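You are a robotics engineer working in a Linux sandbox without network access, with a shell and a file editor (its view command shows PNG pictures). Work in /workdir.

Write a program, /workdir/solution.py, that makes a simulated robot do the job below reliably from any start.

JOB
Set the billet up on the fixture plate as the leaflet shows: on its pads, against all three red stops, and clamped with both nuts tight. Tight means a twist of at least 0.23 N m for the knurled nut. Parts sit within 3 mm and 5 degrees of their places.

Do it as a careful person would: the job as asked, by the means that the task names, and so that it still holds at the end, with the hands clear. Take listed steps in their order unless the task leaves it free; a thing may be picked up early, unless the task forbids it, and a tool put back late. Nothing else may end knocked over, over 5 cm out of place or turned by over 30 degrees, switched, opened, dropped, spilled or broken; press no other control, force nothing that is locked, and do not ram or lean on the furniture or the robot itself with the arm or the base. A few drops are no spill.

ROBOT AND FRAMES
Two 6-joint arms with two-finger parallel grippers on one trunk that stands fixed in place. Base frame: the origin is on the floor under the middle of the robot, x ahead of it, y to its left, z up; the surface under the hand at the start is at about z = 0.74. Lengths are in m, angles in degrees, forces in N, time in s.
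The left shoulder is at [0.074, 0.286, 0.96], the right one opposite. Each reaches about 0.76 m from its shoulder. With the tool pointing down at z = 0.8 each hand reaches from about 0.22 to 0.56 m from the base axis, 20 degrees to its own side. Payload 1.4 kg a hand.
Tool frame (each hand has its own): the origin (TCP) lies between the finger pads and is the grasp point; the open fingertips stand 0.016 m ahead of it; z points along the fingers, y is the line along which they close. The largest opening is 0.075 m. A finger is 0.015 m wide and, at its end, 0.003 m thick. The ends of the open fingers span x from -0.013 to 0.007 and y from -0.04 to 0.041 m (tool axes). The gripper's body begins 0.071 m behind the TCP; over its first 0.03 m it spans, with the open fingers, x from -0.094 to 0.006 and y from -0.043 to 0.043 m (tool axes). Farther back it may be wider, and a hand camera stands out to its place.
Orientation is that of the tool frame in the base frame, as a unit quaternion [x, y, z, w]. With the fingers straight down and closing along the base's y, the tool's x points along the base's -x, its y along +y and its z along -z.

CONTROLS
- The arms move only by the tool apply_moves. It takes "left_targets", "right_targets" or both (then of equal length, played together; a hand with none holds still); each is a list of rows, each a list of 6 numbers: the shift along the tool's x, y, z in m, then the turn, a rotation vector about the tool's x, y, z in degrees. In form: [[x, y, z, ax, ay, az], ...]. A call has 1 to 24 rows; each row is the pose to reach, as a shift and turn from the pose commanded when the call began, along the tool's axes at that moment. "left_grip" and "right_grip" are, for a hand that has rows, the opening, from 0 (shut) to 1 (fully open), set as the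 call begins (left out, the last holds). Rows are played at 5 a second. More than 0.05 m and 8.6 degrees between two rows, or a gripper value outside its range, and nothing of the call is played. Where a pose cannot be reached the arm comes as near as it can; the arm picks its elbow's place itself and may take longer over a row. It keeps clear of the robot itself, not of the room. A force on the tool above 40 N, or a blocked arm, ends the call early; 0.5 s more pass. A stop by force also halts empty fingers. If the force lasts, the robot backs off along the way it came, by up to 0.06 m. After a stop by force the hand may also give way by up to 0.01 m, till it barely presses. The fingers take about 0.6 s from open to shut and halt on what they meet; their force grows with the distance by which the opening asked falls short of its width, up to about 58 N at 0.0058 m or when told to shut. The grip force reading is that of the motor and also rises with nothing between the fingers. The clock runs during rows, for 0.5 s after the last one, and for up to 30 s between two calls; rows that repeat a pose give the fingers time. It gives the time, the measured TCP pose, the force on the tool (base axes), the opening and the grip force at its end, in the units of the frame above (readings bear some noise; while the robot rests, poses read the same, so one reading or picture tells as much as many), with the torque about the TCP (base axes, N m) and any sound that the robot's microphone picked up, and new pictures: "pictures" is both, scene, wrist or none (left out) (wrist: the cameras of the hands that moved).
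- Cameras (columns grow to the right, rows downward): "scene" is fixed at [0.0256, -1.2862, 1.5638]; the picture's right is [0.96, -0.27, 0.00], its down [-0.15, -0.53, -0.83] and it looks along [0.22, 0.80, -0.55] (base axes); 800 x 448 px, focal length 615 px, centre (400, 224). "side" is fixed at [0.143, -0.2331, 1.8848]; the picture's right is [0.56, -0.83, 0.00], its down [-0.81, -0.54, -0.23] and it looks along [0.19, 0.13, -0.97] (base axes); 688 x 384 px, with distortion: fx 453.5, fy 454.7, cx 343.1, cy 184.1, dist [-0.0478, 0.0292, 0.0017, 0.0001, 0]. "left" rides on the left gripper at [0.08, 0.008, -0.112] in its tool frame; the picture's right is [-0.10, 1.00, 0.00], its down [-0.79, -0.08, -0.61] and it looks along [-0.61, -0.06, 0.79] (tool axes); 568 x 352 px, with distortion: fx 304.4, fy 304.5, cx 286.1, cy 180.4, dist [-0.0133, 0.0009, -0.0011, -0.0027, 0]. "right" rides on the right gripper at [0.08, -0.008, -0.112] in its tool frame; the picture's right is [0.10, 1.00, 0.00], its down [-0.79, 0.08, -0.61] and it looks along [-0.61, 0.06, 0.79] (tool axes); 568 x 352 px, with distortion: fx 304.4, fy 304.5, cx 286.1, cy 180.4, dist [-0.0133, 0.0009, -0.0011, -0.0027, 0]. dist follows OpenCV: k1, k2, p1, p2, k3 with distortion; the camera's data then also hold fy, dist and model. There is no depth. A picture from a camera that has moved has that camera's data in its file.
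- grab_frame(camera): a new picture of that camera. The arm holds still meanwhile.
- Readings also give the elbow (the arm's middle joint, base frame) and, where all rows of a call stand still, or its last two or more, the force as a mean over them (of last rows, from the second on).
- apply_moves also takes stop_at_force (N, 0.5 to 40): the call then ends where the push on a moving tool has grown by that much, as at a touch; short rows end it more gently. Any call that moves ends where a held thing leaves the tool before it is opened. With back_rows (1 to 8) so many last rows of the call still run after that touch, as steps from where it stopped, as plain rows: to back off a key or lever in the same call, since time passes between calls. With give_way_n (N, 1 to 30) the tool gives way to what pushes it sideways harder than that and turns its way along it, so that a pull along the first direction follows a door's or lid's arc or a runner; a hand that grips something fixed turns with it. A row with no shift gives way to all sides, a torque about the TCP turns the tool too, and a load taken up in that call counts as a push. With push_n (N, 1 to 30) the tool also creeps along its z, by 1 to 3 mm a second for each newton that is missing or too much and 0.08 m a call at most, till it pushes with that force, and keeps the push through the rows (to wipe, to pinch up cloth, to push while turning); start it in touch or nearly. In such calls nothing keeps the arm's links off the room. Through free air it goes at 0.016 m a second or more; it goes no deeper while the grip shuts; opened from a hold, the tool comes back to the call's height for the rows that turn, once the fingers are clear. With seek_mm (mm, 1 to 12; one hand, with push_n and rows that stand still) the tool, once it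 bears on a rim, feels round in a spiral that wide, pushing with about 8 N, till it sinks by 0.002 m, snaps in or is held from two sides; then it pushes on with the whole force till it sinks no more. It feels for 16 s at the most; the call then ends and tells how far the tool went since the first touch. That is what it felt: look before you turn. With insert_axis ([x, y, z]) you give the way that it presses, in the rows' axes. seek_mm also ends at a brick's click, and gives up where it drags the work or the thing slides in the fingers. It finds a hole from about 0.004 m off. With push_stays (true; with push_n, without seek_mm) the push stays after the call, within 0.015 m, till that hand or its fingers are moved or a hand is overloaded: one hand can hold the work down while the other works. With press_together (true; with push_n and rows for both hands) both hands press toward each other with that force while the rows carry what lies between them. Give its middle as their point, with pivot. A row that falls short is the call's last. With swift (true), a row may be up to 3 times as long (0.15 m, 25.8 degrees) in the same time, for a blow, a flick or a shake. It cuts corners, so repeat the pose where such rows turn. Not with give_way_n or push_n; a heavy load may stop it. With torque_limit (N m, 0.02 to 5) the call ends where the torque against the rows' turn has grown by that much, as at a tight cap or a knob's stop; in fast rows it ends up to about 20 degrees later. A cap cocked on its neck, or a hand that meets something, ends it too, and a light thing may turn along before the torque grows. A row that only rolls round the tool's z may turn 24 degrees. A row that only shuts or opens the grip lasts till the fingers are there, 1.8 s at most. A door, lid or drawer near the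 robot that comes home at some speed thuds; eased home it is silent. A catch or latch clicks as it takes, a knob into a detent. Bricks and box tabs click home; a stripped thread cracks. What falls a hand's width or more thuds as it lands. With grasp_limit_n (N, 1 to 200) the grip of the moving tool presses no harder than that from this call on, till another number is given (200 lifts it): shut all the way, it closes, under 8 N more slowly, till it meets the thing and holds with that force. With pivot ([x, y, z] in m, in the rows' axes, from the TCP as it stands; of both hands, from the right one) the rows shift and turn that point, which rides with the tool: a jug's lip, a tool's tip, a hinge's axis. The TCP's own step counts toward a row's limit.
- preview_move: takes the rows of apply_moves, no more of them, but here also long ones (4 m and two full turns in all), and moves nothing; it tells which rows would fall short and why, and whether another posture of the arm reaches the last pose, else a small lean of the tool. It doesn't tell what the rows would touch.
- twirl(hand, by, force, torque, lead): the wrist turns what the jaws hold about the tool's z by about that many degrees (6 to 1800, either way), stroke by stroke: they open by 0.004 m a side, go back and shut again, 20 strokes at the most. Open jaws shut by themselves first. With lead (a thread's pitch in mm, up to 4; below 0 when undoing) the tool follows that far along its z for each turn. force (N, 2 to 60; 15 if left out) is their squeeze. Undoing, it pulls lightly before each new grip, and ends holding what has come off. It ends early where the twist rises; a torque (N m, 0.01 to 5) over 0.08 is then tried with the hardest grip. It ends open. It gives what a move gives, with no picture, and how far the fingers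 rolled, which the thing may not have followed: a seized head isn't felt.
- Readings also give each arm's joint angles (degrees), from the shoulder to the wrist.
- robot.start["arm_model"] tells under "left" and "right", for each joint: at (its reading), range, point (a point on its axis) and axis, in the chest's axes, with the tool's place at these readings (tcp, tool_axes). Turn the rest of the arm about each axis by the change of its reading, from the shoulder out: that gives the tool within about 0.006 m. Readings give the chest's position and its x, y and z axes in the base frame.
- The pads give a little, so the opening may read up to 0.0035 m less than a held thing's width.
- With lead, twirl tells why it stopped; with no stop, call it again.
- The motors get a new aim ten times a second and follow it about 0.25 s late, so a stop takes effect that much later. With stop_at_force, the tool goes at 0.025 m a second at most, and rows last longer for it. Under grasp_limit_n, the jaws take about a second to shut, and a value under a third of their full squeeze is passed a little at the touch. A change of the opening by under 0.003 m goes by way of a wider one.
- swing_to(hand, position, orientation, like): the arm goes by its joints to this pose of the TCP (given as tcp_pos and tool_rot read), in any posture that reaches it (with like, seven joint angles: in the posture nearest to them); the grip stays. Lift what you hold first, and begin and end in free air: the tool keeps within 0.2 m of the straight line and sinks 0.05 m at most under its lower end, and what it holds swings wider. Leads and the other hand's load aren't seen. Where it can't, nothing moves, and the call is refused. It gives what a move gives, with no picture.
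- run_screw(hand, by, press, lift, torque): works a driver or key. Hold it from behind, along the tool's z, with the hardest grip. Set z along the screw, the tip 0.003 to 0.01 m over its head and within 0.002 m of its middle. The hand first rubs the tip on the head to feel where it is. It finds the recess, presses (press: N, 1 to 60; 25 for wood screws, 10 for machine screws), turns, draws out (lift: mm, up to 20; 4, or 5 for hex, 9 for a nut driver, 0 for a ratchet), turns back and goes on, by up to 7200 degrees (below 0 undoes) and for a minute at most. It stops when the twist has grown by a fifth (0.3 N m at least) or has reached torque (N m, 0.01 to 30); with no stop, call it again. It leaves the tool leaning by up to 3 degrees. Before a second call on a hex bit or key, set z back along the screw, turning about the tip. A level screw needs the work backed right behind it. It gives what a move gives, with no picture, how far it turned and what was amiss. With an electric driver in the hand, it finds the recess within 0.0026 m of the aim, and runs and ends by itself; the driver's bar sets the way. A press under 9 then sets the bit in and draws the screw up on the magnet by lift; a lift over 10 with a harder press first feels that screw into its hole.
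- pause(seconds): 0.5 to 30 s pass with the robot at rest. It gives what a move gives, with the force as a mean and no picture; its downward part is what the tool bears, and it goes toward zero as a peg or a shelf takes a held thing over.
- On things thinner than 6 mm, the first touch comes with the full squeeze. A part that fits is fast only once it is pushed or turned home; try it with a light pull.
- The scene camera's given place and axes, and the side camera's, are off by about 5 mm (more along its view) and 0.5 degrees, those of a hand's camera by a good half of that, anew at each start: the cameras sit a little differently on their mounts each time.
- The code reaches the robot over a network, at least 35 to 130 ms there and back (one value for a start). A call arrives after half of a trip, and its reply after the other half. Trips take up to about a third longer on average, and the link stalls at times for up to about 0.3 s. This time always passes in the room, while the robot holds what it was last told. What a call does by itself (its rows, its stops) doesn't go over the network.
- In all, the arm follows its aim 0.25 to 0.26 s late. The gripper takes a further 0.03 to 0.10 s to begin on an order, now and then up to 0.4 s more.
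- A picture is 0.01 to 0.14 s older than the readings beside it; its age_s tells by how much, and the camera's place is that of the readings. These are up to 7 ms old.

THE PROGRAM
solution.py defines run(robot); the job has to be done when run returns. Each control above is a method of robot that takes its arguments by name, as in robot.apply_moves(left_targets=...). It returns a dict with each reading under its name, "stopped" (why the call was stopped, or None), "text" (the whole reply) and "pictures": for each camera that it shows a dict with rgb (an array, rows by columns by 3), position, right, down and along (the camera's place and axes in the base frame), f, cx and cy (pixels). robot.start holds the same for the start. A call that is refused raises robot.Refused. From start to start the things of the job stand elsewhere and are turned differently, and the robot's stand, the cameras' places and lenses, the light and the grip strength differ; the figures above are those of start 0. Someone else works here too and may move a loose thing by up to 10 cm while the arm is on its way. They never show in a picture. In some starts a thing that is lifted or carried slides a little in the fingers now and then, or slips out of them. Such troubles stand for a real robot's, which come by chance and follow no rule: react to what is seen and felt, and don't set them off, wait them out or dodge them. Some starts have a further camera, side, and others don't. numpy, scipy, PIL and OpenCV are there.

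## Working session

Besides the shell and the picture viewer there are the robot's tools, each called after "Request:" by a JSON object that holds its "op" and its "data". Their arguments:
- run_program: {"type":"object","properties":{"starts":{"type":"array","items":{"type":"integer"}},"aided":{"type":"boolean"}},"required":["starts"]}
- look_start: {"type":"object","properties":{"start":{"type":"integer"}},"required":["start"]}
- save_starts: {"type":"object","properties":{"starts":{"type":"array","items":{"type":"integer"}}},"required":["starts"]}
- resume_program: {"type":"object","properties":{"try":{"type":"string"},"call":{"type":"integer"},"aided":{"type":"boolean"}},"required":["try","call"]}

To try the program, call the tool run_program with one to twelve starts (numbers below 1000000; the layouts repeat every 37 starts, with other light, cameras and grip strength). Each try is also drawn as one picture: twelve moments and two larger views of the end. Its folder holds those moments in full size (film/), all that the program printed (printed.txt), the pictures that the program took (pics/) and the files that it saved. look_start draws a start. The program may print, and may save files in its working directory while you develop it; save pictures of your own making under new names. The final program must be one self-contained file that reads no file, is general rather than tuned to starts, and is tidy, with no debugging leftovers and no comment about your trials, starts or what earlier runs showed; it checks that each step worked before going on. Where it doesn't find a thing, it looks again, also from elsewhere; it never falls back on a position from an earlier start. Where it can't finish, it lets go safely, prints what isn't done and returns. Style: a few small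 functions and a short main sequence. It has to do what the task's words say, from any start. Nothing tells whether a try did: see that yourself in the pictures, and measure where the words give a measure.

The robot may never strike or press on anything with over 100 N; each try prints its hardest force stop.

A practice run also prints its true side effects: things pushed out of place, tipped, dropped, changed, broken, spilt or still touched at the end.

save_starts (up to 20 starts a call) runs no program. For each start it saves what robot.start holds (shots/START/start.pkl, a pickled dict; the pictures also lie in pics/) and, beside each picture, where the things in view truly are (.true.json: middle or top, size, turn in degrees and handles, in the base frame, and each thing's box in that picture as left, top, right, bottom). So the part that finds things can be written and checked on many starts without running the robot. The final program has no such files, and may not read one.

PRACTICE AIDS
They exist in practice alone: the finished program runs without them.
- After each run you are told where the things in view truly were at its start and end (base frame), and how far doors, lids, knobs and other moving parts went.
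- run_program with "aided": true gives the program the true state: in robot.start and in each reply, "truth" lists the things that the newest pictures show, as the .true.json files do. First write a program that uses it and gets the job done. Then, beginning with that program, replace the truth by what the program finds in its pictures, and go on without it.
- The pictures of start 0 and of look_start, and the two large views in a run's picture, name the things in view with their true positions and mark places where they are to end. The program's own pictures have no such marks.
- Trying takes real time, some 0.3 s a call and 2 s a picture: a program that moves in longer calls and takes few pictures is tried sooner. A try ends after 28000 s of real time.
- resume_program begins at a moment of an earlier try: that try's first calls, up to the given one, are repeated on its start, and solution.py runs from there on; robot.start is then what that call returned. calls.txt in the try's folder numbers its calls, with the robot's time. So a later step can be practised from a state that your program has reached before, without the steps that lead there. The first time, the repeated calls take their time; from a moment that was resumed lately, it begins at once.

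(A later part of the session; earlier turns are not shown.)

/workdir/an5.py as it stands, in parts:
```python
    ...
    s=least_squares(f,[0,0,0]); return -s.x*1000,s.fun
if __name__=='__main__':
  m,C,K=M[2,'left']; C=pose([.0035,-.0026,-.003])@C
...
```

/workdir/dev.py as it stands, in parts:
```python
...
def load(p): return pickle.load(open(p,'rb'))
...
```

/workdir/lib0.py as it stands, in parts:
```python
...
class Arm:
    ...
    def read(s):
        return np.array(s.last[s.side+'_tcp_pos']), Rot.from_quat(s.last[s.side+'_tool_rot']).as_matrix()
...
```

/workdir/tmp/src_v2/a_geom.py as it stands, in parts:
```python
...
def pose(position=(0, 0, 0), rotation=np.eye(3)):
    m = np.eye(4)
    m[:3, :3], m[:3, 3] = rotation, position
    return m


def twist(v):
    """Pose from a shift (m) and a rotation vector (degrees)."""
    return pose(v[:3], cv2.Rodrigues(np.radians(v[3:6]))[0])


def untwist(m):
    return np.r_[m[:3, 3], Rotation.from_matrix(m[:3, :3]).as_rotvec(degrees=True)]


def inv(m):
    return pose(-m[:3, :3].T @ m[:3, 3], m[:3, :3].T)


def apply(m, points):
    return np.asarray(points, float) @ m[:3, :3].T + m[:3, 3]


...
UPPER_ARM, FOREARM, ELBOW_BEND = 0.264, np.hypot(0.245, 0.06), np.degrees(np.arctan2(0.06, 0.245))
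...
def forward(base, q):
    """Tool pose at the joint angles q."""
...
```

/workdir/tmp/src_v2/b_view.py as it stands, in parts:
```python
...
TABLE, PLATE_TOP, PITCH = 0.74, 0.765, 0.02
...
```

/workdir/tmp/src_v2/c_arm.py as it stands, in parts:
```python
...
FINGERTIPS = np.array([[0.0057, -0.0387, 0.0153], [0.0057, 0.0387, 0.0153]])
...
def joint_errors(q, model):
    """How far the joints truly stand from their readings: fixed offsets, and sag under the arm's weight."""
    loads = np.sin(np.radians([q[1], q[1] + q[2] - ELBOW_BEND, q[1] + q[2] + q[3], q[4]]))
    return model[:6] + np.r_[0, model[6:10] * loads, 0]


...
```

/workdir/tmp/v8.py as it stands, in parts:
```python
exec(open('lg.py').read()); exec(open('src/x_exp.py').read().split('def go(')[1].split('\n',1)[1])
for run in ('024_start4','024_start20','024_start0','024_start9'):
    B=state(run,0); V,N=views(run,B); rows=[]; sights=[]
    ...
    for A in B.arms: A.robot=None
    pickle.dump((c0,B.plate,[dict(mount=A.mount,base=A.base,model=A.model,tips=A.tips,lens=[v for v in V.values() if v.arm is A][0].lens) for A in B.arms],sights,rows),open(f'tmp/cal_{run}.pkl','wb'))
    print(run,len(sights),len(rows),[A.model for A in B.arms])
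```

```bash
cd /workdir && cat > tmp/c9.py <<'E'
exec(open('lg.py').read())
TRUE={'024_start4':(.37,0),'024_start20':(.42,-.05),'024_start0':(.37,-.15),'024_start9':(.42,-.05)}
pivot=pose([0,0,.14]); noise=np.repeat([.0008,.15],3)
def S(q): return np.sin(np.radians([q[1],q[1]+q[2]-ELBOW_BEND,q[1]+q[2]+q[3]]))
def err0(q,m): return joint_errors(q,np.r_[m[:6],m[12:16]])
def err1(q,m):
    s=S(q); e=joint_errors(q,np.r_[m[:6],m[12:16]]); e[1]+=m[16]*s[1]+m[17]*s[2]; e[2]+=m[18]*s[2]; return e
MODELS={'now':(err0,np.r_[np.zeros(12),.45,.3,.7,-.2],np.r_[[3]*6,[.004]*3,[.4]*3,[.25]*4]),
        'cross':(err1,np.r_[np.zeros(12),.45,.3,.7,-.2,0,0,0],np.r_[[3]*6,[.004]*3,[.4]*3,[1]*7]),
        'base':(err1,np.r_[np.zeros(12),.45,.3,.7,-.2,0,0,0,np.zeros(8)],np.r_[[3]*6,[.004]*3,[.4]*3,[1]*7,[.003]*3,[.5]*2,[.01]*3])}
def cam(A,q,m,err):
    e=err(q,m); 
    if len(m)>19: e[:3]+=m[24:27]*(q[:3]-[0,50,70])
    T=forward(A['base'],q+e)
    if len(m)>19: T=pose(A['base']+m[19:22])@twist(np.r_[0,0,0,m[22:24],0])@pose(-A['base'])@T
    return T@pose(m[6:9])@A['mount']@twist(np.r_[0,0,0,m[9:12]])
def tipres(A,m):
    M=pose(m[6:9])@A['mount']@twist(np.r_[0,0,0,m[9:12]]); l=apply(inv(M),FINGERTIPS)@A['lens'].T
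    return (l[:,:2]/l[:,2:]-A['tips']).ravel()/.7
def rayres(A,r,m,err):
    C=cam(A,r[2],m,err); d=apply(C,r[4])-r[3]; u=r[3]-C[:3,3]; u/=np.linalg.norm(u); return d-u*(u@d)
if __name__=='__main__':
  for run,xy in TRUE.items():
    c0,P,As,sights,rows=load(f'tmp/cal_{run}.pkl'); P=pose([*xy,PLATE_TOP])
    for l in (0,1):
        A=As[l]; ss=[s for s in sights if s[1]==l]; rr=[r for r in rows if r[1]==l]
        for name,(err,g,d) in MODELS.items():
            f=lambda m:np.concatenate([untwist(inv(P@s[3]@pivot)@cam(A,s[2],m,err)@pivot)/noise for s in ss]+[rayres(A,r,m,err)/.001 for r in rr]+[tipres(A,m),(m-g)/d])
            R=least_squares(f,g,x_scale=d,loss='soft_l1',f_scale=2,ftol=1e-4); m=R.x
            es=R.fun[:6*len(ss)].reshape(-1,6)*noise*[1e3,1e3,1e3,1,1,1]; er=np.array([np.linalg.norm(rayres(A,r,m,err)) for r in rr])*1e3
            print(run[4:],l,name.ljust(5),round(R.cost),'sight',es.std(0),'ray',np.percentile(er,[50,90,100]),m[12:19],m[19:22]*1e3,m[22:24],m[24:]*100)
E
python - < tmp/c9.py | cut -c1-230
```

```text
start4 0 now   313 sight [1.55 1.17 1.41 0.24 0.22 0.21] ray [3.11 4.24 5.13] [ 1.16  0.1   0.81 -0.47] [] [] []
start4 0 cross 301 sight [1.53 1.2  1.3  0.23 0.21 0.21] ray [3.14 4.24 5.43] [ 1.17  0.52  1.92 -0.56 -1.    0.33 -1.13] [] [] []
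start4 0 base  46 sight [0.5  0.37 0.37 0.09 0.09 0.09] ray [0.43 0.91 1.31] [ 0.32 -0.15  1.   -0.48 -0.06 -0.02  0.11] [-6.74 -1.1   2.72] [-0.08 -1.08] [ 0.05 -0.05 -0.16]
start4 1 now   276 sight [1.03 1.23 1.26 0.23 0.22 0.24] ray [1.42 2.71 7.75] [ 0.53  0.78  0.9  -0.04] [] [] []
start4 1 cross 272 sight [1.03 1.2  1.25 0.22 0.22 0.24] ray [1.31 2.9  8.35] [0.53 0.63 0.86 0.01 0.76 0.07 0.04] [] [] []
start4 1 base  60 sight [0.32 0.32 0.32 0.08 0.09 0.07] ray [0.73 1.19 8.55] [ 0.86 -0.24  0.81 -0.47 -0.23 -0.1   0.27] [-1.98  0.14  0.18] [ 0.09 -1.47] [ 0.26 -0.59 -0.16]
start20 0 now   612 sight [2.22 1.82 1.09 0.25 0.19 0.15] ray [ 8.1  10.28 11.  ] [-0.45  0.68  1.25 -0.32] [] [] []
start20 0 cross 591 sight [2.2  1.87 0.96 0.26 0.19 0.15] ray [ 8.05  9.76 10.72] [-0.51 -0.95  0.9  -0.44  3.29 -0.23  0.79] [] [] []
start20 0 base  40 sight [0.46 0.28 0.36 0.07 0.09 0.07] ray [0.73 1.01 1.29] [-0.08 -0.27  1.08 -0.84 -0.2   0.06  0.04] [10.16  0.37 -1.32] [-0.2  -1.02] [ 0.04  0.36 -0.32]
start20 1 now   105 sight [0.57 0.91 0.5  0.14 0.14 0.11] ray [1.07 2.88 3.59] [ 0.27  0.64  1.02 -0.34] [] [] []
start20 1 cross 101 sight [0.56 0.9  0.45 0.15 0.14 0.11] ray [1.06 2.88 3.51] [ 0.23  0.42  0.79 -0.4   0.54 -0.25  0.45] [] [] []
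start20 1 base  49 sight [0.49 0.53 0.36 0.12 0.11 0.06] ray [0.72 1.03 1.23] [ 0.26 -0.47  0.93 -0.7   0.35 -0.12  0.17] [ 2.75  1.   -0.88] [-0.03 -0.61] [ 0.18  0.01 -0.24]
start0 0 now   371 sight [1.09 0.95 1.31 0.27 0.24 0.23] ray [3.3  6.01 7.58] [0.37 0.35 1.15 0.02] [] [] []
start0 0 cross 364 sight [1.1  0.92 1.25 0.27 0.24 0.22] ray [3.38 5.98 7.2 ] [ 0.45 -0.11  0.78  0.13  1.36  0.2   0.39] [] [] []
start0 0 base  38 sight [0.31 0.29 0.32 0.1  0.08 0.07] ray [0.45 0.74 1.08] [ 0.44  0.23  1.22 -0.68  0.04 -0.    0.12] [2.71 1.36 0.26] [-0.09 -1.37] [ 0.21 -0.07 -0.09]
start0 1 now   200 sight [1.26 1.03 1.09 0.19 0.26 0.17] ray [2.58 5.58 6.29] [ 0.23 -0.05  0.98 -0.  ] [] [] []
start0 1 cross 193 sight [1.22 0.98 1.04 0.18 0.27 0.17] ray [2.77 5.6  6.25] [ 0.23 -0.64  0.39  0.01  0.64  0.09  0.48] [] [] []
start0 1 base  29 sight [0.47 0.35 0.35 0.08 0.07 0.06] ray [0.9  1.26 1.44] [ 0.14 -0.15  0.5  -0.42  0.02 -0.06  0.17] [ 2.21 -1.98  0.05] [ 0.01 -1.06] [ 0.03  0.13 -0.19]
start9 0 now   435 sight [2.62 2.23 1.38 0.27 0.25 0.18] ray [ 4.53  9.83 11.37] [-0.58  0.62  1.19 -0.43] [] [] []
start9 0 cross 416 sight [2.61 2.14 1.41 0.26 0.25 0.18] ray [ 3.93  9.78 11.32] [-0.53 -0.05  0.36 -0.66  1.93 -0.23  1.16] [] [] []
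start9 0 base  39 sight [0.34 0.28 0.32 0.08 0.09 0.06] ray [0.83 1.97 2.91] [ 0.2  -0.08  1.09 -0.54 -0.27 -0.12  0.2 ] [11.52 -1.38 -0.24] [-0.03 -0.92] [-0.01 -0.17 -0.39]
start9 1 now   246 sight [1.   1.23 0.86 0.2  0.2  0.24] ray [1.1  2.24 3.4 ] [ 0.56  0.17  0.69 -0.22] [] [] []
start9 1 cross 241 sight [0.98 1.22 0.79 0.19 0.2  0.24] ray [1.13 2.26 3.52] [ 0.62  1.31  0.55 -0.2  -1.38 -0.21  0.24] [] [] []
start9 1 base  86 sight [0.61 0.63 0.39 0.12 0.12 0.09] ray [0.67 1.6  2.29] [ 0.28  0.47  0.42 -0.73 -0.24 -0.24  0.52] [-1.23  0.83 -0.68] [-0.03 -1.29] [ 0.22  0.12 -0.12]
```

```bash
cd /workdir && cat > tmp/c10.py <<'E'
__name__='x'
exec(open('tmp/c9.py').read())
g=np.r_[np.zeros(12),.3,-.1,.95,-.6,0,0,0,0,0,0,0,-1,0,0,0]
def D(cross,scale,base=.006): return np.r_[[3]*6,[.004]*3,[.4]*3,[.4]*4,[cross]*3,[base]*3,[.5]*2,[scale]*3]
for run,xy in TRUE.items():
    c0,P,As,sights,rows=load(f'tmp/cal_{run}.pkl'); P=pose([*xy,PLATE_TOP])
    for l in (0,1):
        A=As[l]; ss=[s for s in sights if s[1]==l]; rr=[r for r in rows if r[1]==l]
        for name,d in dict(plain=D(1e-4,1e-6)).items():
            f=lambda m:np.concatenate([untwist(inv(P@s[3]@pivot)@cam(A,s[2],m,err1)@pivot)/noise for s in ss]+[rayres(A,r,m,err1)/.001 for r in rr]+[tipres(A,m),(m-g)/d])
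            R=least_squares(f,g,x_scale=d,loss='soft_l1',f_scale=2,ftol=1e-4); m=R.x
            es=R.fun[:6*len(ss)].reshape(-1,6)*noise*[1e3,1e3,1e3,1,1,1]; er=np.array([np.linalg.norm(rayres(A,r,m,err1)) for r in rr])*1e3
            print(run[4:].ljust(7),l,round(R.cost),'off',m[:6],'mount',m[6:9]*1e3,m[9:12],'sag',m[12:16],'base',m[19:22]*1e3,m[22:24])
E
python - < tmp/c10.py | cut -c1-230; python - <<'E'
import pickle
for st in (4,20,0,9):
    s=pickle.load(open(f'/workdir/shots/{st}/start.pkl','rb')); print(s['chest position'],s['chest axes'],[j['point'] for j in s['arm_model']['right']['joints']][:2] if 'joints' in s['arm_model']['right'] else s['arm_model']['right'])
E
```

```text
start4  0 43 off [-0.17  0.65  0.4  -2.05 -0.64  0.96] mount [ 1.03 -0.89  6.45] [-0.08  0.25 -0.03] sag [ 0.34 -0.01  1.05 -0.51] base [-6.95 -1.23  2.66] [-0.07 -1.09]
start4  1 60 off [ 0.36  0.75  0.46 -0.78  1.7   3.23] mount [ 0.9   0.96 -1.24] [-0.28 -0.01  0.  ] sag [ 0.41 -0.21  0.95 -0.45] base [-2.61  0.42 -0.07] [ 0.13 -1.45]
start20 0 38 off [-0.29  0.57  0.12  2.53 -0.74 -0.75] mount [0.27 1.55 1.39] [-0.29  0.04 -0.04] sag [ 0.37 -0.05  1.14 -0.84] base [ 9.94  0.18 -1.87] [-0.2  -1.06]
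start20 1 51 off [-0.13  0.45 -0.47  1.05 -0.21 -1.28] mount [ 0.5  -0.6   0.41] [0.2  0.45 0.18] sag [ 0.38  0.09  0.98 -0.72] base [ 2.37  1.28 -0.8 ] [-0.02 -0.63]
start0  0 38 off [ 0.27  1.04 -0.2   0.62  0.69 -1.59] mount [ 0.24 -1.62  0.75] [-0.18 -0.13 -0.19] sag [ 0.37  0.11  1.24 -0.67] base [ 1.99  1.17 -0.05] [-0.1  -1.35]
start0  1 28 off [-0.16  0.84 -0.19  0.69 -0.87  1.  ] mount [-1.03 -4.48  5.84] [-0.15  0.23  0.05] sag [ 0.35  0.15  0.64 -0.44] base [ 2.18 -1.72  0.18] [-0.02 -1.08]
start9  0 37 off [-0.07  0.47  0.25  2.6  -0.35  1.22] mount [-0.87  2.3   2.15] [-0.21  0.26  0.21] sag [ 0.34  0.03  1.11 -0.57] base [11.51 -1.63 -1.  ] [-0.04 -0.96]
start9  1 88 off [ 0.25  0.67 -0.15 -0.39  0.76 -0.27] mount [ 0.18 -0.03 -2.15] [0.07 0.2  0.14] sag [ 0.39  0.33  0.75 -0.68] base [-1.59  0.96 -0.9 ] [ 0.01 -1.23]
[-0.0, 0.0001, 0.96] [[1.0, -0.0002, 0.0], [0.0002, 1.0, 0.0], [0.0, 0.0, 1.0]] {'at': [-20.08, 5.92, 0.0, 95.1, 78.79, 90.55, -19.91], 'range': [[-148.0, 173.0], [-88.0, 118.0], [0.0, 0.0], [2.0, 175.0], [-88.0, 88.0], [2.0, 178.0], [-118.0, 118.0]], 'point': [[0.06, -0.3, -0.0409], [0.0788, -0.3068, 0.0], [0.0788, -0.3068, 0.0], [0.1044, -0.3162, 0.2626], [0.341, -0.4027, 0.2747], [0.3783, -0.4164, 0.2008], [0.3412, -0.4032, 0.1654]], 'axis': [[0.0, 0.0, 1.0], [0.3434, 0.9392, 0.0], [0.0, 0.0, 0.0], [0.3434, 0.9392, 0.0], [0.3434, 0.9392, 0.0], [-0.9392, 0.3434, -0.0034], [-0.0001, -0.0102, -0.9999]], 'slides': [False, False, False, False, False, False, False], 'tcp': [0.2972, -0.4044, 0.0344], 'tool_axes': [[-1.0, 0.003, 0.0001], [0.003, 0.9999, -0.0102], [-0.0001, -0.0102, -0.9999]]}
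[0.0, 0.0001, 0.9602] [[1.0, -0.0002, 0.0], [0.0002, 1.0, 0.0], [0.0, 0.0, 1.0]] {'at': [-27.72, 4.82, 0.0, 96.44, 78.56, 90.65, -27.63], 'range': [[-148.0, 173.0], [-88.0, 118.0], [0.0, 0.0], [2.0, 175.0], [-88.0, 88.0], [2.0, 178.0], [-118.0, 118.0]], 'point': [[0.06, -0.3, -0.0409], [0.0777, -0.3093, 0.0], [0.0777, -0.3093, 0.0], [0.0974, -0.3196, 0.2631], [0.3204, -0.4368, 0.2741], [0.3556, -0.4553, 0.2002], [0.3205, -0.4374, 0.1648]], 'axis': [[0.0, 0.0, 1.0], [0.4652, 0.8852, 0.0], [0.0, 0.0, 0.0], [0.4652, 0.8852, 0.0], [0.4652, 0.8852, 0.0], [-0.8852, 0.4652, -0.0031], [-0.0025, -0.0114, -0.9999]], 'slides': [False, False, False, False, False, False, False], 'tcp': [0.2762, -0.4388, 0.0339], 'tool_axes': [[-1.0, 0.0017, 0.0025], [0.0016, 0.9999, -0.0114], [-0.0025, -0.0114, -0.9999]]}
[0.0001, -0.0001, 0.9601] [[1.0, -0.0002, 0.0], [0.0002, 1.0, 0.0], [0.0, 0.0, 1.0]] {'at': [0.27, 4.81, 0.0, 95.68, 79.28, 89.84, -0.13], 'range': [[-148.0, 173.0], [-88.0, 118.0], [0.0, 0.0], [2.0, 175.0], [-88.0, 88.0], [2.0, 178.0], [-118.0, 118.0]], 'point': [[0.06, -0.3, -0.0409], [0.08, -0.2999, 0.0], [0.08, -0.2999, 0.0], [0.1022, -0.2998, 0.2631], [0.354, -0.2986, 0.2774], [0.3938, -0.2985, 0.2036], [0.3544, -0.2985, 0.1681]], 'axis': [[0.0, 0.0, 1.0], [-0.0046, 1.0, 0.0], [0.0, 0.0, 0.0], [-0.0046, 1.0, 0.0], [-0.0046, 1.0, 0.0], [-1.0, -0.0046, -0.0039], [0.0039, 0.0029, -1.0]], 'slides': [False, False, False, False, False, False, False], 'tcp': [0.3109, -0.2985, 0.037], 'tool_axes': [[-1.0, -0.0069, -0.0039], [-0.0069, 1.0, 0.0028], [0.0039, 0.0029, -1.0]]}
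[0.0002, -0.0, 0.96] [[1.0, -0.0002, 0.0], [0.0002, 1.0, 0.0], [0.0, 0.0, 1.0]] {'at': [-36.49, 4.28, 0.0, 89.4, 85.8, 90.51, -36.51], 'range': [[-148.0, 173.0], [-88.0, 118.0], [0.0, 0.0], [2.0, 175.0], [-88.0, 88.0], [2.0, 178.0], [-118.0, 118.0]], 'point': [[0.06, -0.3, -0.0409], [0.0761, -0.3119, 0.0], [0.0761, -0.3119, 0.0], [0.0919, -0.3236, 0.2633], [0.2916, -0.4713, 0.3075], [0.3238, -0.4952, 0.2338], [0.2922, -0.4722, 0.1982]], 'axis': [[0.0, 0.0, 1.0], [0.5947, 0.8039, 0.0], [0.0, 0.0, 0.0], [0.5947, 0.8039, 0.0], [0.5947, 0.8039, 0.0], [-0.8039, 0.5947, -0.0091], [0.002, -0.0127, -0.9999]], 'slides': [False, False, False, False, False, False, False], 'tcp': [0.2484, -0.4738, 0.0671], 'tool_axes': [[-1.0, -0.0002, -0.002], [-0.0001, 0.9999, -0.0127], [0.002, -0.0127, -0.9999]]}
```

```bash
cd /workdir; wc -l src/*; ls tmp | head -100; free -m; nproc
```

```text
   95 src/a_geom.py
  121 src/b_view.py
  192 src/c_arm.py
   67 src/d_shapes.py
   66 src/e_fit.py
   53 src/f_parts.py
  115 src/g_find.py
  152 src/h_plan.py
   88 src/i_bench.py
  135 src/j_move.py
  262 src/k_do.py
   37 src/x_basic.py
   40 src/x_dev.py
   63 src/x_exp.py
 1486 total
a.png
an7.py
b.png
c10.py
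c9.py
cal0.pkl
cal13.pkl
cal2.pkl
cal23.pkl
cal37.pkl
cal7.pkl
cal74.pkl
cal_024_start0.pkl
cal_024_start20.pkl
cal_024_start4.pkl
cal_024_start9.pkl
cov.py
e1.py
e2.py
e3.py
e30.py
e4.py
e5.py
e6.py
e7.py
fingers.pkl
load.txt
m1.py
m2.py
m3.py
m4.py
m5.py
n1.py
n2.py
p1.py
p2.py
p3.py
plates.pkl
r1.py
scenes0.png
scenes12.png
scenes18.png
scenes24.png
scenes30.png
scenes6.png
sol_024.py
src_v1
src_v2
sv100.pkl
sv101.pkl
sv111.pkl
sv120.pkl
sv125.pkl
sv128.pkl
sv134.pkl
sv146.pkl
v1.py
v2.py
v3.py
v4.py
v5.py
v6.py
v7.py
v8.py
x.py
               total        used        free      shared  buff/cache   available
Mem:            3984         342        3433          13         439        3641
Swap:              0           0           0
2
```

```bash
cd /workdir; cat src/a_geom.py src/b_view.py src/c_arm.py src/d_shapes.py
```

```text
import functools
import itertools

import cv2
import numpy as np
from scipy.linalg import null_space
from scipy.optimize import least_squares
from scipy.spatial import ConvexHull
from scipy.spatial.transform import Rotation

# ---------------------------------------------------------------- geometry

UP = np.array([0.0, 0.0, 1.0])


def turn(axis, degrees):
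    """Rotation matrix about the x, y or z axis."""
    c, s = np.cos(np.radians(degrees)), np.sin(np.radians(degrees))
    i, j = {"x": (1, 2), "y": (2, 0), "z": (0, 1)}[axis]
    m = np.eye(3)
    m[i, i], m[i, j], m[j, i], m[j, j] = c, -s, s, c
    return m


def pose(position=(0, 0, 0), rotation=np.eye(3)):
    m = np.eye(4)
    m[:3, :3], m[:3, 3] = rotation, position
    return m


def twist(v):
    """Pose from a shift (m) and a rotation vector (degrees)."""
    return pose(v[:3], cv2.Rodrigues(np.radians(v[3:6]))[0])


def untwist(m):
    return np.r_[m[:3, 3], Rotation.from_matrix(m[:3, :3]).as_rotvec(degrees=True)]


def inv(m):
    return pose(-m[:3, :3].T @ m[:3, 3], m[:3, :3].T)


def apply(m, points):
    return np.asarray(points, float) @ m[:3, :3].T + m[:3, 3]


def raised(m, height):
    return pose(UP * height) @ m


def heading(v):
    return np.degrees(np.arctan2(v[1], v[0]))


def wrap(degrees):
    return (degrees + 180) % 360 - 180


def pointing(yaw, pitch=0.0, roll=0.0):
    """Tool axes: fingers down, the camera facing `yaw`, the fingertips swung ahead by `pitch`."""
    return turn("z", yaw) @ turn("x", roll) @ turn("y", 180 - pitch)


# ---------------------------------------------------------------- arm kinematics

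UPPER_ARM, FOREARM, ELBOW_BEND = 0.264, np.hypot(0.245, 0.06), np.degrees(np.arctan2(0.06, 0.245))
WRIST, HAND = 0.0736, np.array([0.044, 0.0, 0.1665])
JOINT_LOW = np.array([-140, -80, 18, -85, -85, -114])
JOINT_HIGH = np.array([140, 115, 165, 86, 85, 114])


def forward(base, q):
    """Tool pose at the joint angles q."""
    slope = np.radians([q[1], q[1] + q[2] - ELBOW_BEND, q[1] + q[2] + q[3]])
    links = np.array([UPPER_ARM, FOREARM, WRIST])
    wrist = base + turn("z", q[0]) @ [0.02 + links @ np.sin(slope), 0, links @ np.cos(slope)]
    axes = turn("z", q[0]) @ turn("y", q[1] + q[2] + q[3]) @ turn("x", q[4]) @ turn("z", q[5])
    return pose(wrist + axes @ HAND, axes)


def inverse(base, tool):
    """Joint angles for a tool pose; the elbow's angle falls under its range when out of reach."""
    wrist = tool[:3, 3] - tool[:3, :3] @ HAND - base
    swing = heading(wrist)
    axes = turn("z", -swing) @ tool[:3, :3]
    slope = np.arctan2(axes[0, 2], axes[2, 2]) % (2 * np.pi)
    out = np.hypot(*wrist[:2]) - 0.02 - WRIST * np.sin(slope)
    up = wrist[2] - WRIST * np.cos(slope)
    cosine = (out**2 + up**2 - UPPER_ARM**2 - FOREARM**2) / (2 * UPPER_ARM * FOREARM)
    bend = np.arccos(np.clip(cosine, -1, 1))
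    lift = np.degrees(np.arctan2(out, up) - np.arctan2(FOREARM * np.sin(bend), UPPER_ARM + FOREARM * np.cos(bend)))
    elbow = np.degrees(bend) + ELBOW_BEND - 1000 * max(cosine - 1, 0)
    return np.array([swing, lift, elbow, np.degrees(slope) - lift - elbow,
                     -np.degrees(np.arcsin(axes[1, 2])), heading(axes[1, 1::-1])])


# ---------------------------------------------------------------- pictures and the plate

TABLE, PLATE_TOP, PITCH = 0.74, 0.765, 0.02
PAD_HOLES = [(0.0, -0.04), (0.02, 0.04), (-0.02, 0.04)]
STOP_HOLES = [(0.04, -0.04), (0.04, 0.02), (0.0, 0.06)]
HEEL_HOLES = [(0.0, -0.12), (0.0, 0.12)]
STUDS = [(0.0, -0.08), (0.0, 0.08)]
BOLTS = list(itertools.product((-0.06, 0.06), (-0.14, 0.14)))
GRID = [(round(i * PITCH, 2), round(j * PITCH, 2)) for i in range(-3, 4) for j in range(-7, 8)]
PLUGS = np.array([p for p in GRID if p not in PAD_HOLES + STOP_HOLES + HEEL_HOLES + STUDS + BOLTS])


def blur(image, sigma):
    return cv2.GaussianBlur(image, (0, 0), sigma)


class View:
    """One undistorted picture with the pose of its camera."""

    def __init__(self, picture):
        self.lens = np.array([[picture["f"], 0, picture["cx"]], [0, picture.get("fy", picture["f"]), picture["cy"]], [0, 0, 1.0]])
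        self.rgb = cv2.undistort(np.ascontiguousarray(picture["rgb"]), self.lens, np.array(picture.get("dist", np.zeros(5)), float))
        axes = Rotation.from_matrix(np.transpose([picture["right"], picture["down"], picture["along"]]))
        self.pose = pose(picture["position"], axes.as_matrix())

    @property
    def eye(self):
        return self.pose[:3, 3]

    @functools.lru_cache(maxsize=2)
    def tones(self):
        """How light, how green and how warm each pixel is."""
        red, green, blue = cv2.split(np.log(self.rgb.astype(np.float32) + 12))
        return (red + green + blue) / 3, green - (red + blue) / 2, red - blue

    def slopes(self):
        """How light and colour change along the picture's columns and rows."""
        image = blur(self.rgb.astype(np.float32) + 12, 0.8)
        around = blur(image, 2.5)
        mixes = np.float32([[1 / 3, 1 / 3, 1 / 3], [-1.25, 2.5, -1.25], [1.5, 0, -1.5]])
        return [cv2.Sobel(image, -1, *axis, scale=1 / 8) / around @ mixes.T for axis in ((1, 0), (0, 1))]

    def project(self, points, camera=None):
        local = apply(inv(self.pose if camera is None else camera), points) @ self.lens.T
        return local[..., :2] / np.maximum(local[..., 2:], 1e-3)

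    def at_height(self, pixels, z):
        """Where the rays through these pixels meet the level z."""
        rays = np.insert(np.asarray(pixels, float), 2, 1, axis=-1) @ np.linalg.inv(self.lens).T @ self.pose[:3, :3].T
        return self.pose[:3, 3] + rays * (z - self.pose[2, 3]) / np.minimum(rays[..., 2:], -1e-3)

    def flat(self, image, frame, half, step, camera=None):
        """The image as it lies on the x-y plane of `frame`; NaN where the camera does not see it."""
        m = inv(self.pose if camera is None else camera) @ frame
        warp = self.lens @ m[:3, [1, 0, 3]] @ [[step, 0, -half[1]], [0, step, -half[0]], [0, 0, 1]]
        rows, columns = (round(2 * h / step) + 1 for h in half)
        out = cv2.warpPerspective(image, warp, (columns, rows), flags=cv2.INTER_LINEAR | cv2.WARP_INVERSE_MAP, borderValue=np.nan)
        out[warp[2, 0] * np.arange(columns) + warp[2, 1] * np.arange(rows)[:, None] + warp[2, 2] < 0.01] = np.nan
        return out


def guess_plate(view):
    """Rough pose of the plate from its pattern of plugs and rings, and how well that matched."""
    step, centre, half = 0.002, np.array([0.42, -0.05, PLATE_TOP]), np.array([0.26, 0.36])
    warm = np.nan_to_num(view.flat(view.tones()[2], pose(centre), half, step))
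    warm = np.clip(blur(warm, 1.5) - blur(warm, 5), -0.1, 0.3)
    found = []
    for yaw in range(-24, 25, 3):
        pattern = np.zeros((121, 181), np.float32)
        for points, value, radius in ((PLUGS, -0.15, 2), (PAD_HOLES + STOP_HOLES, 1, 4)):
            for x, y in np.array(points) @ turn("z", yaw)[:2, :2].T / step:
                cv2.circle(pattern, (round(y) + 90, round(x) + 60), radius, value, -1)
        match = cv2.filter2D(warm, -1, blur(pattern, 1.5) - blur(pattern, 5))
        spot = np.array(np.unravel_index(match.argmax(), match.shape)) * step - half
        found.append((match.max(), pose(centre + [*spot, 0], turn("z", yaw))))
    return max(found, key=lambda f: f[0])


def find_plugs(view, plate, camera, search):
    """The blue plugs seen within `search` of where they are expected: their places and pixels."""
    step, half = 0.0005, np.array([0.08, 0.16])
    cold = -view.flat(view.tones()[2], plate, half, step, camera)
    radius = np.hypot(*np.mgrid[-16:17, -16:17]) * step
    disc, area = np.clip((0.00475 - radius) / step, 0, 1), 1.0 * (radius < 0.008)
    rim = area * (radius > 0.005)
    hidden = cv2.filter2D(np.isnan(cold).astype(np.float32), -1, area) > 0.5
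    cold = blur(np.nan_to_num(cold), 1.5)
    match = cv2.filter2D(cold, -1, disc / disc.sum() - rim / rim.sum())
    mean, square = (cv2.filter2D(c, -1, area / area.sum()) for c in (cold, cold**2))
    clean = ~hidden & (match > 0.03) & (match**2 > 2.5 * (square - mean**2))
    n, places, seen = round(search / step), [], []
    for plug in PLUGS:
        i, j = np.round((plug + half) / step).astype(int)
        window = match[i - n:i + n + 1, j - n:j + n + 1]
        a, b = np.unravel_index(window.argmax(), window.shape)
        if 0 < a < 2 * n and 0 < b < 2 * n and clean[i + a - n, j + b - n]:
            peak = [(s[0] - s[2]) / (2 * (s[0] - 2 * s[1] + s[2]) - 1e-9) for s in (window[a - 1:a + 2, b], window[a, b - 1:b + 2])]
            places.append([*plug, 0])
            seen.append([*(plug + (np.array([a, b]) - n + peak) * step), 0])
    places, seen = (apply(plate, np.reshape(p, (-1, 3))) for p in (places, seen))
    return places, view.project(seen, camera)


def sight_plate(view, plate, searches=(0.006, 0.003), doubt=(0.003, 0.5)):
    """The camera's pose as the plate's plugs tell it, and their number; (None, 0) with too few."""
    pivot = pose([0, 0, 0.14])
    camera = lambda v: view.pose @ pivot @ twist(v) @ inv(pivot)
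    change, scale = np.zeros(6), np.repeat(doubt, 3)
    for search in searches:
        places, pixels = find_plugs(view, plate, camera(change), search)
        if len(places) < 6:
            return None, 0
        for noise in (1.5, 0.3):
            fit = least_squares(lambda v: np.r_[(view.project(places, camera(v)) - pixels).ravel() / noise, v / scale],
                                change, loss="cauchy", x_scale=scale, ftol=1e-4)
            change = fit.x
    good = np.sum(np.hypot(*fit.fun[:-6].reshape(-1, 2).T) < 2.5)
    return (camera(change), good) if good >= max(6, 0.7 * len(places)) else (None, 0)


# ---------------------------------------------------------------- one arm

FULL_OPENING = 0.075
BACKLASH = np.array([0.13, 0.02, 0.01, 0.02, 0.06, 0.07])
MODEL_GUESS = np.r_[np.zeros(6), 0.45, 0.3, 0.7, -0.2, np.zeros(6)]
MODEL_DOUBT = np.r_[[3.0] * 6, [0.25] * 4, [0.004] * 3, [0.4] * 3]
FINGERTIPS = np.array([[0.0057, -0.0387, 0.0153], [0.0057, 0.0387, 0.0153]])


class Trouble(Exception):
    """A step did not work."""


def joint_errors(q, model):
    """How far the joints truly stand from their readings: fixed offsets, and sag under the arm's weight."""
    loads = np.sin(np.radians([q[1], q[1] + q[2] - ELBOW_BEND, q[1] + q[2] + q[3], q[4]]))
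    return model[:6] + np.r_[0, model[6:10] * loads, 0]


class Arm:
    """An arm with its hand and camera. Poses are true ones: `model` leads from the readings to them."""

    def __init__(self, robot, side):
        self.robot, self.side = robot, side
        self.base = np.array([0.06, 0.3 if side == "left" else -0.3, 0.96])
        self.model, self.sightings, self.tips = MODEL_GUESS, [], None
        self.q, self.lag, self.bias = np.zeros(6), np.zeros(6), np.zeros(6)
        self.note(robot.start)
        self.aim, self.home, self.parked = self.read, self.polar(-35, 0.25, 1.0, 10), False
        self.mount = inv(self.read) @ View(robot.start["pictures"][side]).pose

    def note(self, reply):
        self.reply = reply
        self.read = pose(self.reading("tcp_pos"), Rotation.from_quat(self.reading("tool_rot")).as_matrix())
        q = inverse(self.base, self.read)
        self.q, self.lag = q, np.clip(self.lag + q - self.q, -BACKLASH, BACKLASH)
        return reply

    def reading(self, name):
        return self.reply[f"{self.side}_{name}"]

    def polar(self, inward, radius, height, pitch):
        """A pose of the tool at this angle toward the robot's middle and this distance from the arm's base."""
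        yaw = -inward * np.sign(self.base[1])
        return pose(self.base * [1, 1, 0] + turn("z", yaw) @ [radius, 0, height], pointing(yaw, pitch))

    def tool_at(self, q, model):
        return forward(self.base, q + joint_errors(q, model))

    def mount_of(self, model):
        return pose(model[10:13]) @ self.mount @ twist(np.r_[0, 0, 0, model[13:]])

    @property
    def tool(self):
        return self.tool_at(self.q - self.lag, self.model)

    def joints(self, tool):
        """The readings at which the tool is at this pose."""
        q = inverse(self.base, tool)
        return q - joint_errors(q - self.model[:6], self.model)

    def room(self, tool):
        """Degrees by which the tightest joint is within its range at this pose."""
        q = self.joints(tool)
        return min(np.min(q - JOINT_LOW), np.min(JOINT_HIGH - q))

    def play(self, path, opening=None, **options):
        """Runs through these joint angles in one call; tells whether it got to the end."""
        aims = [forward(self.base, q + self.bias) for q in path]
        options[f"{self.side}_targets"] = [untwist(inv(self.aim) @ aim).tolist() for aim in aims]
        if opening is not None:
            options[f"{self.side}_grip"] = min(opening / FULL_OPENING, 1.0)
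        reply = self.note(self.robot.apply_moves(**options))
        arrived = not reply["stopped"] and "out of reach" not in reply["text"]
        self.aim = aims[-1] if arrived else self.read
        return arrived

    @property
    def goal(self):
        """The joint angles that were last asked for."""
        return inverse(self.base, self.aim) - self.bias

    @property
    def target(self):
        return self.tool_at(self.goal, self.model)

    def glide(self, tools, step=0.035, **options):
        """Passes through these poses at an even pace of `step` a row."""
        path = np.array([self.goal] + [self.joints(tool) for tool in tools])
        tools = [forward(self.base, q) for q in path]
        moves = np.array([untwist(inv(a) @ b) for a, b in zip(tools, tools[1:])])
        way = np.r_[0, np.cumsum(np.maximum(np.linalg.norm(moves[:, :3], axis=1) / step, np.linalg.norm(moves[:, 3:], axis=1) / 6))]
        marks = np.linspace(0, way[-1], int(way[-1]) + 2)[1:]
        rows = np.transpose([np.interp(marks, way, joint) for joint in path.T])
        return all(self.play(rows[i:i + 24], **options) for i in range(0, len(rows), 24))

    def within_reach(self, tool):
        """The same place, with the fingers swung outward as far as the joints' ranges demand."""
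        outward = turn("z", heading(tool[:3, 3] - self.base))
        for lean in range(0, 60):
            leaning = pose(tool[:3, 3], outward @ turn("y", -lean) @ outward.T @ tool[:3, :3])
            if self.room(leaning) > 0:
                return leaning
        return tool

    def line(self, tool, step=0.01, **options):
        """Moves the tool straight to a pose."""
        start = self.target
        way = untwist(inv(start) @ tool)
        return self.glide([self.within_reach(start @ twist(way * k)) for k in np.linspace(0, 1, 7)[1:]], step, **options)

    def arc(self, start, end):
        """The poses between two others as the joints turn evenly, never under the lower of the two."""
        first, last, floor = self.joints(start), self.joints(end), min(start[2, 3], end[2, 3])
        tools = [self.tool_at(q, self.model) for q in np.linspace(first, last, int(np.abs(last - first).max() / 4) + 2)]
        return [self.within_reach(raised(tool, max(floor - tool[2, 3], 0))) for tool in tools[1:]]

    def swing(self, tool):
        return self.glide(self.arc(self.target, self.within_reach(tool)))

    def settle(self, tool, tolerance=0.0008, tries=6):
        """Lowers the tool to a pose, anew and with a better aim until the soft joints have come there."""
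        for attempt in range(tries):
            if attempt:
                self.bias = np.clip(self.bias + 0.7 * (self.joints(tool) - self.q + self.lag), -2, 2)
            self.glide([self.within_reach(raised(tool, 0.009)), tool], 0.0025)
            log(settle=attempt, side=self.side, bias=self.bias, miss=(self.tool - tool)[:3, 3], tol=tolerance)
            if np.linalg.norm((self.tool - tool)[:3, 3] * [1, 1, 0.6]) < tolerance:
                return

    def grip(self, opening, **options):
        self.play([self.goal] * 3, opening, **options)

    def holds(self, width):
        return -0.0045 < self.reading("opening") - width < 0.002 and self.reading("grip_force") > 5

    def look(self):
        self.play([self.goal], pictures="wrist")
        view = View(self.reply["pictures"][self.side])
        view.arm, view.q, view.opening = self, self.q - self.lag, self.reading("opening")
        return self.locate(view)

    def locate(self, view):
        view.tool = self.tool_at(view.q, self.model)
        view.pose = view.tool @ self.mount_of(self.model)
        return view

    def sight(self, view, plate, searches, doubt):
        """Keeps the view for calibrating if it shows the plate well."""
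        camera, plugs = sight_plate(view, plate, searches, doubt)
        if plugs >= 20:
            self.sightings.append((view, inv(plate) @ camera))


# ---------------------------------------------------------------- calibration on the plate

def find_fingertips(views, mount):
    """Pixels of the two open fingertips: all else differs from view to view."""
    image = np.percentile([view.rgb.mean(axis=2) for view in views], 70, axis=0).astype(np.float32)
    tips = []
    for tip in FINGERTIPS:
        end, root = views[0].project([tip, tip + [0, 0.003 * np.sign(tip[1]), -0.036]], mount)
        corner = np.round(end).astype(int) - 24
        window = cv2.resize(image[corner[1]:corner[1] + 48, corner[0]:corner[0] + 48], None, fx=4, fy=4, interpolation=cv2.INTER_CUBIC)
        dark = (np.argwhere(window < np.mean(np.percentile(window, [5, 70])))[:, ::-1] + 0.5) / 4 - 0.5 + corner
        reach = dark @ (end - root) / np.linalg.norm(end - root)
        tips.append(dark[reach > reach.max() - 2].mean(axis=0))
    return np.array(tips)


def calibrate(arms, plate):
    """Fits both arms' models and the plate's pose to the sightings; gives that pose."""
    pivot, noise = pose([0, 0, 0.14]), np.repeat([0.0008, 0.15], 3)
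    plate_at = lambda x: pose([x[0], x[1], PLATE_TOP], turn("z", x[2]))

    def misfit(x):
        parts = []
        for arm, model in zip(arms, x[3:].reshape(2, -1)):
            mount = arm.mount_of(model)
            parts += [untwist(inv(plate_at(x) @ seen @ pivot) @ arm.tool_at(view.q, model) @ mount @ pivot) / noise
                      for view, seen in arm.sightings]
            parts += [(arm.sightings[0][0].project(FINGERTIPS, mount) - arm.tips).ravel() / 0.7, (model - MODEL_GUESS) / MODEL_DOUBT]
        return np.concatenate(parts)

    x = np.r_[plate[:2, 3], heading(plate[:, 0]), MODEL_GUESS, MODEL_GUESS]
    for scale in (20, 2):
        x = least_squares(misfit, x, x_scale=np.r_[0.01, 0.01, 2, MODEL_DOUBT, MODEL_DOUBT], loss="soft_l1", f_scale=scale, ftol=1e-3).x
    for arm, model in zip(arms, x[3:].reshape(2, -1)):
        arm.model = model
    return plate_at(x)


# ---------------------------------------------------------------- shapes

class Solid:
    """A convex body (corners in mm): its bounding planes, and points along its edges with the faces that meet there."""

    def __init__(self, corners):
        hull = ConvexHull(np.array(corners) / 1000)
        self.corners, self.planes = hull.points[hull.vertices], np.unique(hull.equations.round(6), axis=0)
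        edges = []
        for i, j in zip(np.repeat(np.arange(hull.nsimplex), 3), hull.neighbors.ravel()):
            normals = hull.equations[[i, j], :3]
            if i < j and normals[0] @ normals[1] < 0.9999:
                a, b = hull.points[np.intersect1d(hull.simplices[i], hull.simplices[j])]
                n = max(round(np.linalg.norm(b - a) / 0.003), 1)
                edges += [[a + (b - a) * (k + 0.5) / n, (b - a) / n, *normals] for k in range(n)]
        self.edges, self.faces = np.array(edges), hull.points[hull.simplices]

    def skin(self, pitch):
        """Points all over the surface."""
        points = []
        for face in self.faces:
            n = int(np.linalg.norm(face - np.roll(face, 1, axis=0), axis=1).max() / pitch) + 1
            points += [np.array([i, j, n - i - j]) / n @ face for i in range(n + 1) for j in range(n + 1 - i)]
        return np.array(points)[np.unique(np.round(np.array(points) * 2 / pitch), axis=0, return_index=True)[1]]

    def distance(self, points):
        """About how far the points lie outside the body."""
        return np.max(points @ self.planes[:, :3].T + self.planes[:, 3], axis=-1)

    def hides(self, points, eye, margin):
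        """Which points the body, grown by the margin, hides from the eye."""
        depth, rate = points @ self.planes[:, :3].T + self.planes[:, 3] - margin, (eye - points) @ self.planes[:, :3].T + 1e-12
        crossing = -depth / rate
        return np.where(rate < 0, crossing, 0).max(axis=1, initial=0) < np.where(rate > 0, crossing, 1).min(axis=1)


def rod(diameter, low, high, stretch=0, x=0, y=0):
    """An upright cylinder at x, y, or a slot if stretched along x."""
    ring = [(np.cos(a), np.sin(a)) for a in np.radians(np.arange(7.5, 360, 15))]
    return Solid([(x + (diameter * c + stretch * np.sign(c)) / 2, y + diameter * s / 2, z) for c, s in ring for z in (low, high)])


def block(xs, ys, zs):
    return Solid(list(itertools.product(xs, ys, zs)))


FINGER_SIDE = [(6.5, 16, 3), (-4.5, 14, 3), (-21.5, -8, 7), (7, -12, 7.5)], [(-21.5, -8, 7), (7, -12, 7.5), (-47.5, -46, 22), (-70, -62, 25), (9, -62, 25)]
FINGERS = {side: [Solid([(x, side * y, z) for x, z, thick in part for y in (0, thick)]) for part in FINGER_SIDE] for side in (-1, 1)}
PALM = [block((-94, 10), (-50, 50), (-165, -68)), block((-70, 9), (-62, 62), (-85, -60))]
CAMERA = block((58, 100), (-24, 24), (-140, -98))


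def hand_solids(opening):
    """The hand's bodies, each with its shift in the tool frame."""
    return [(solid, np.array([0, side * opening / 2, 0])) for side in FINGERS for solid in FINGERS[side]] + [(solid, np.zeros(3)) for solid in PALM]


@functools.lru_cache(maxsize=48)
def hand_mask(view):
    """0 where the hand covers the picture, else 1."""
    mask = np.ones(view.rgb.shape[:2], np.uint8)
    for solid, shift in hand_solids(view.opening):
        corners = np.maximum(solid.corners + shift, [-1, -1, -0.1])
        cv2.fillConvexPoly(mask, cv2.convexHull(view.project(apply(view.tool, corners)).astype(np.int32)), 0)
    return cv2.erode(mask, np.ones((9, 9), np.uint8))
```

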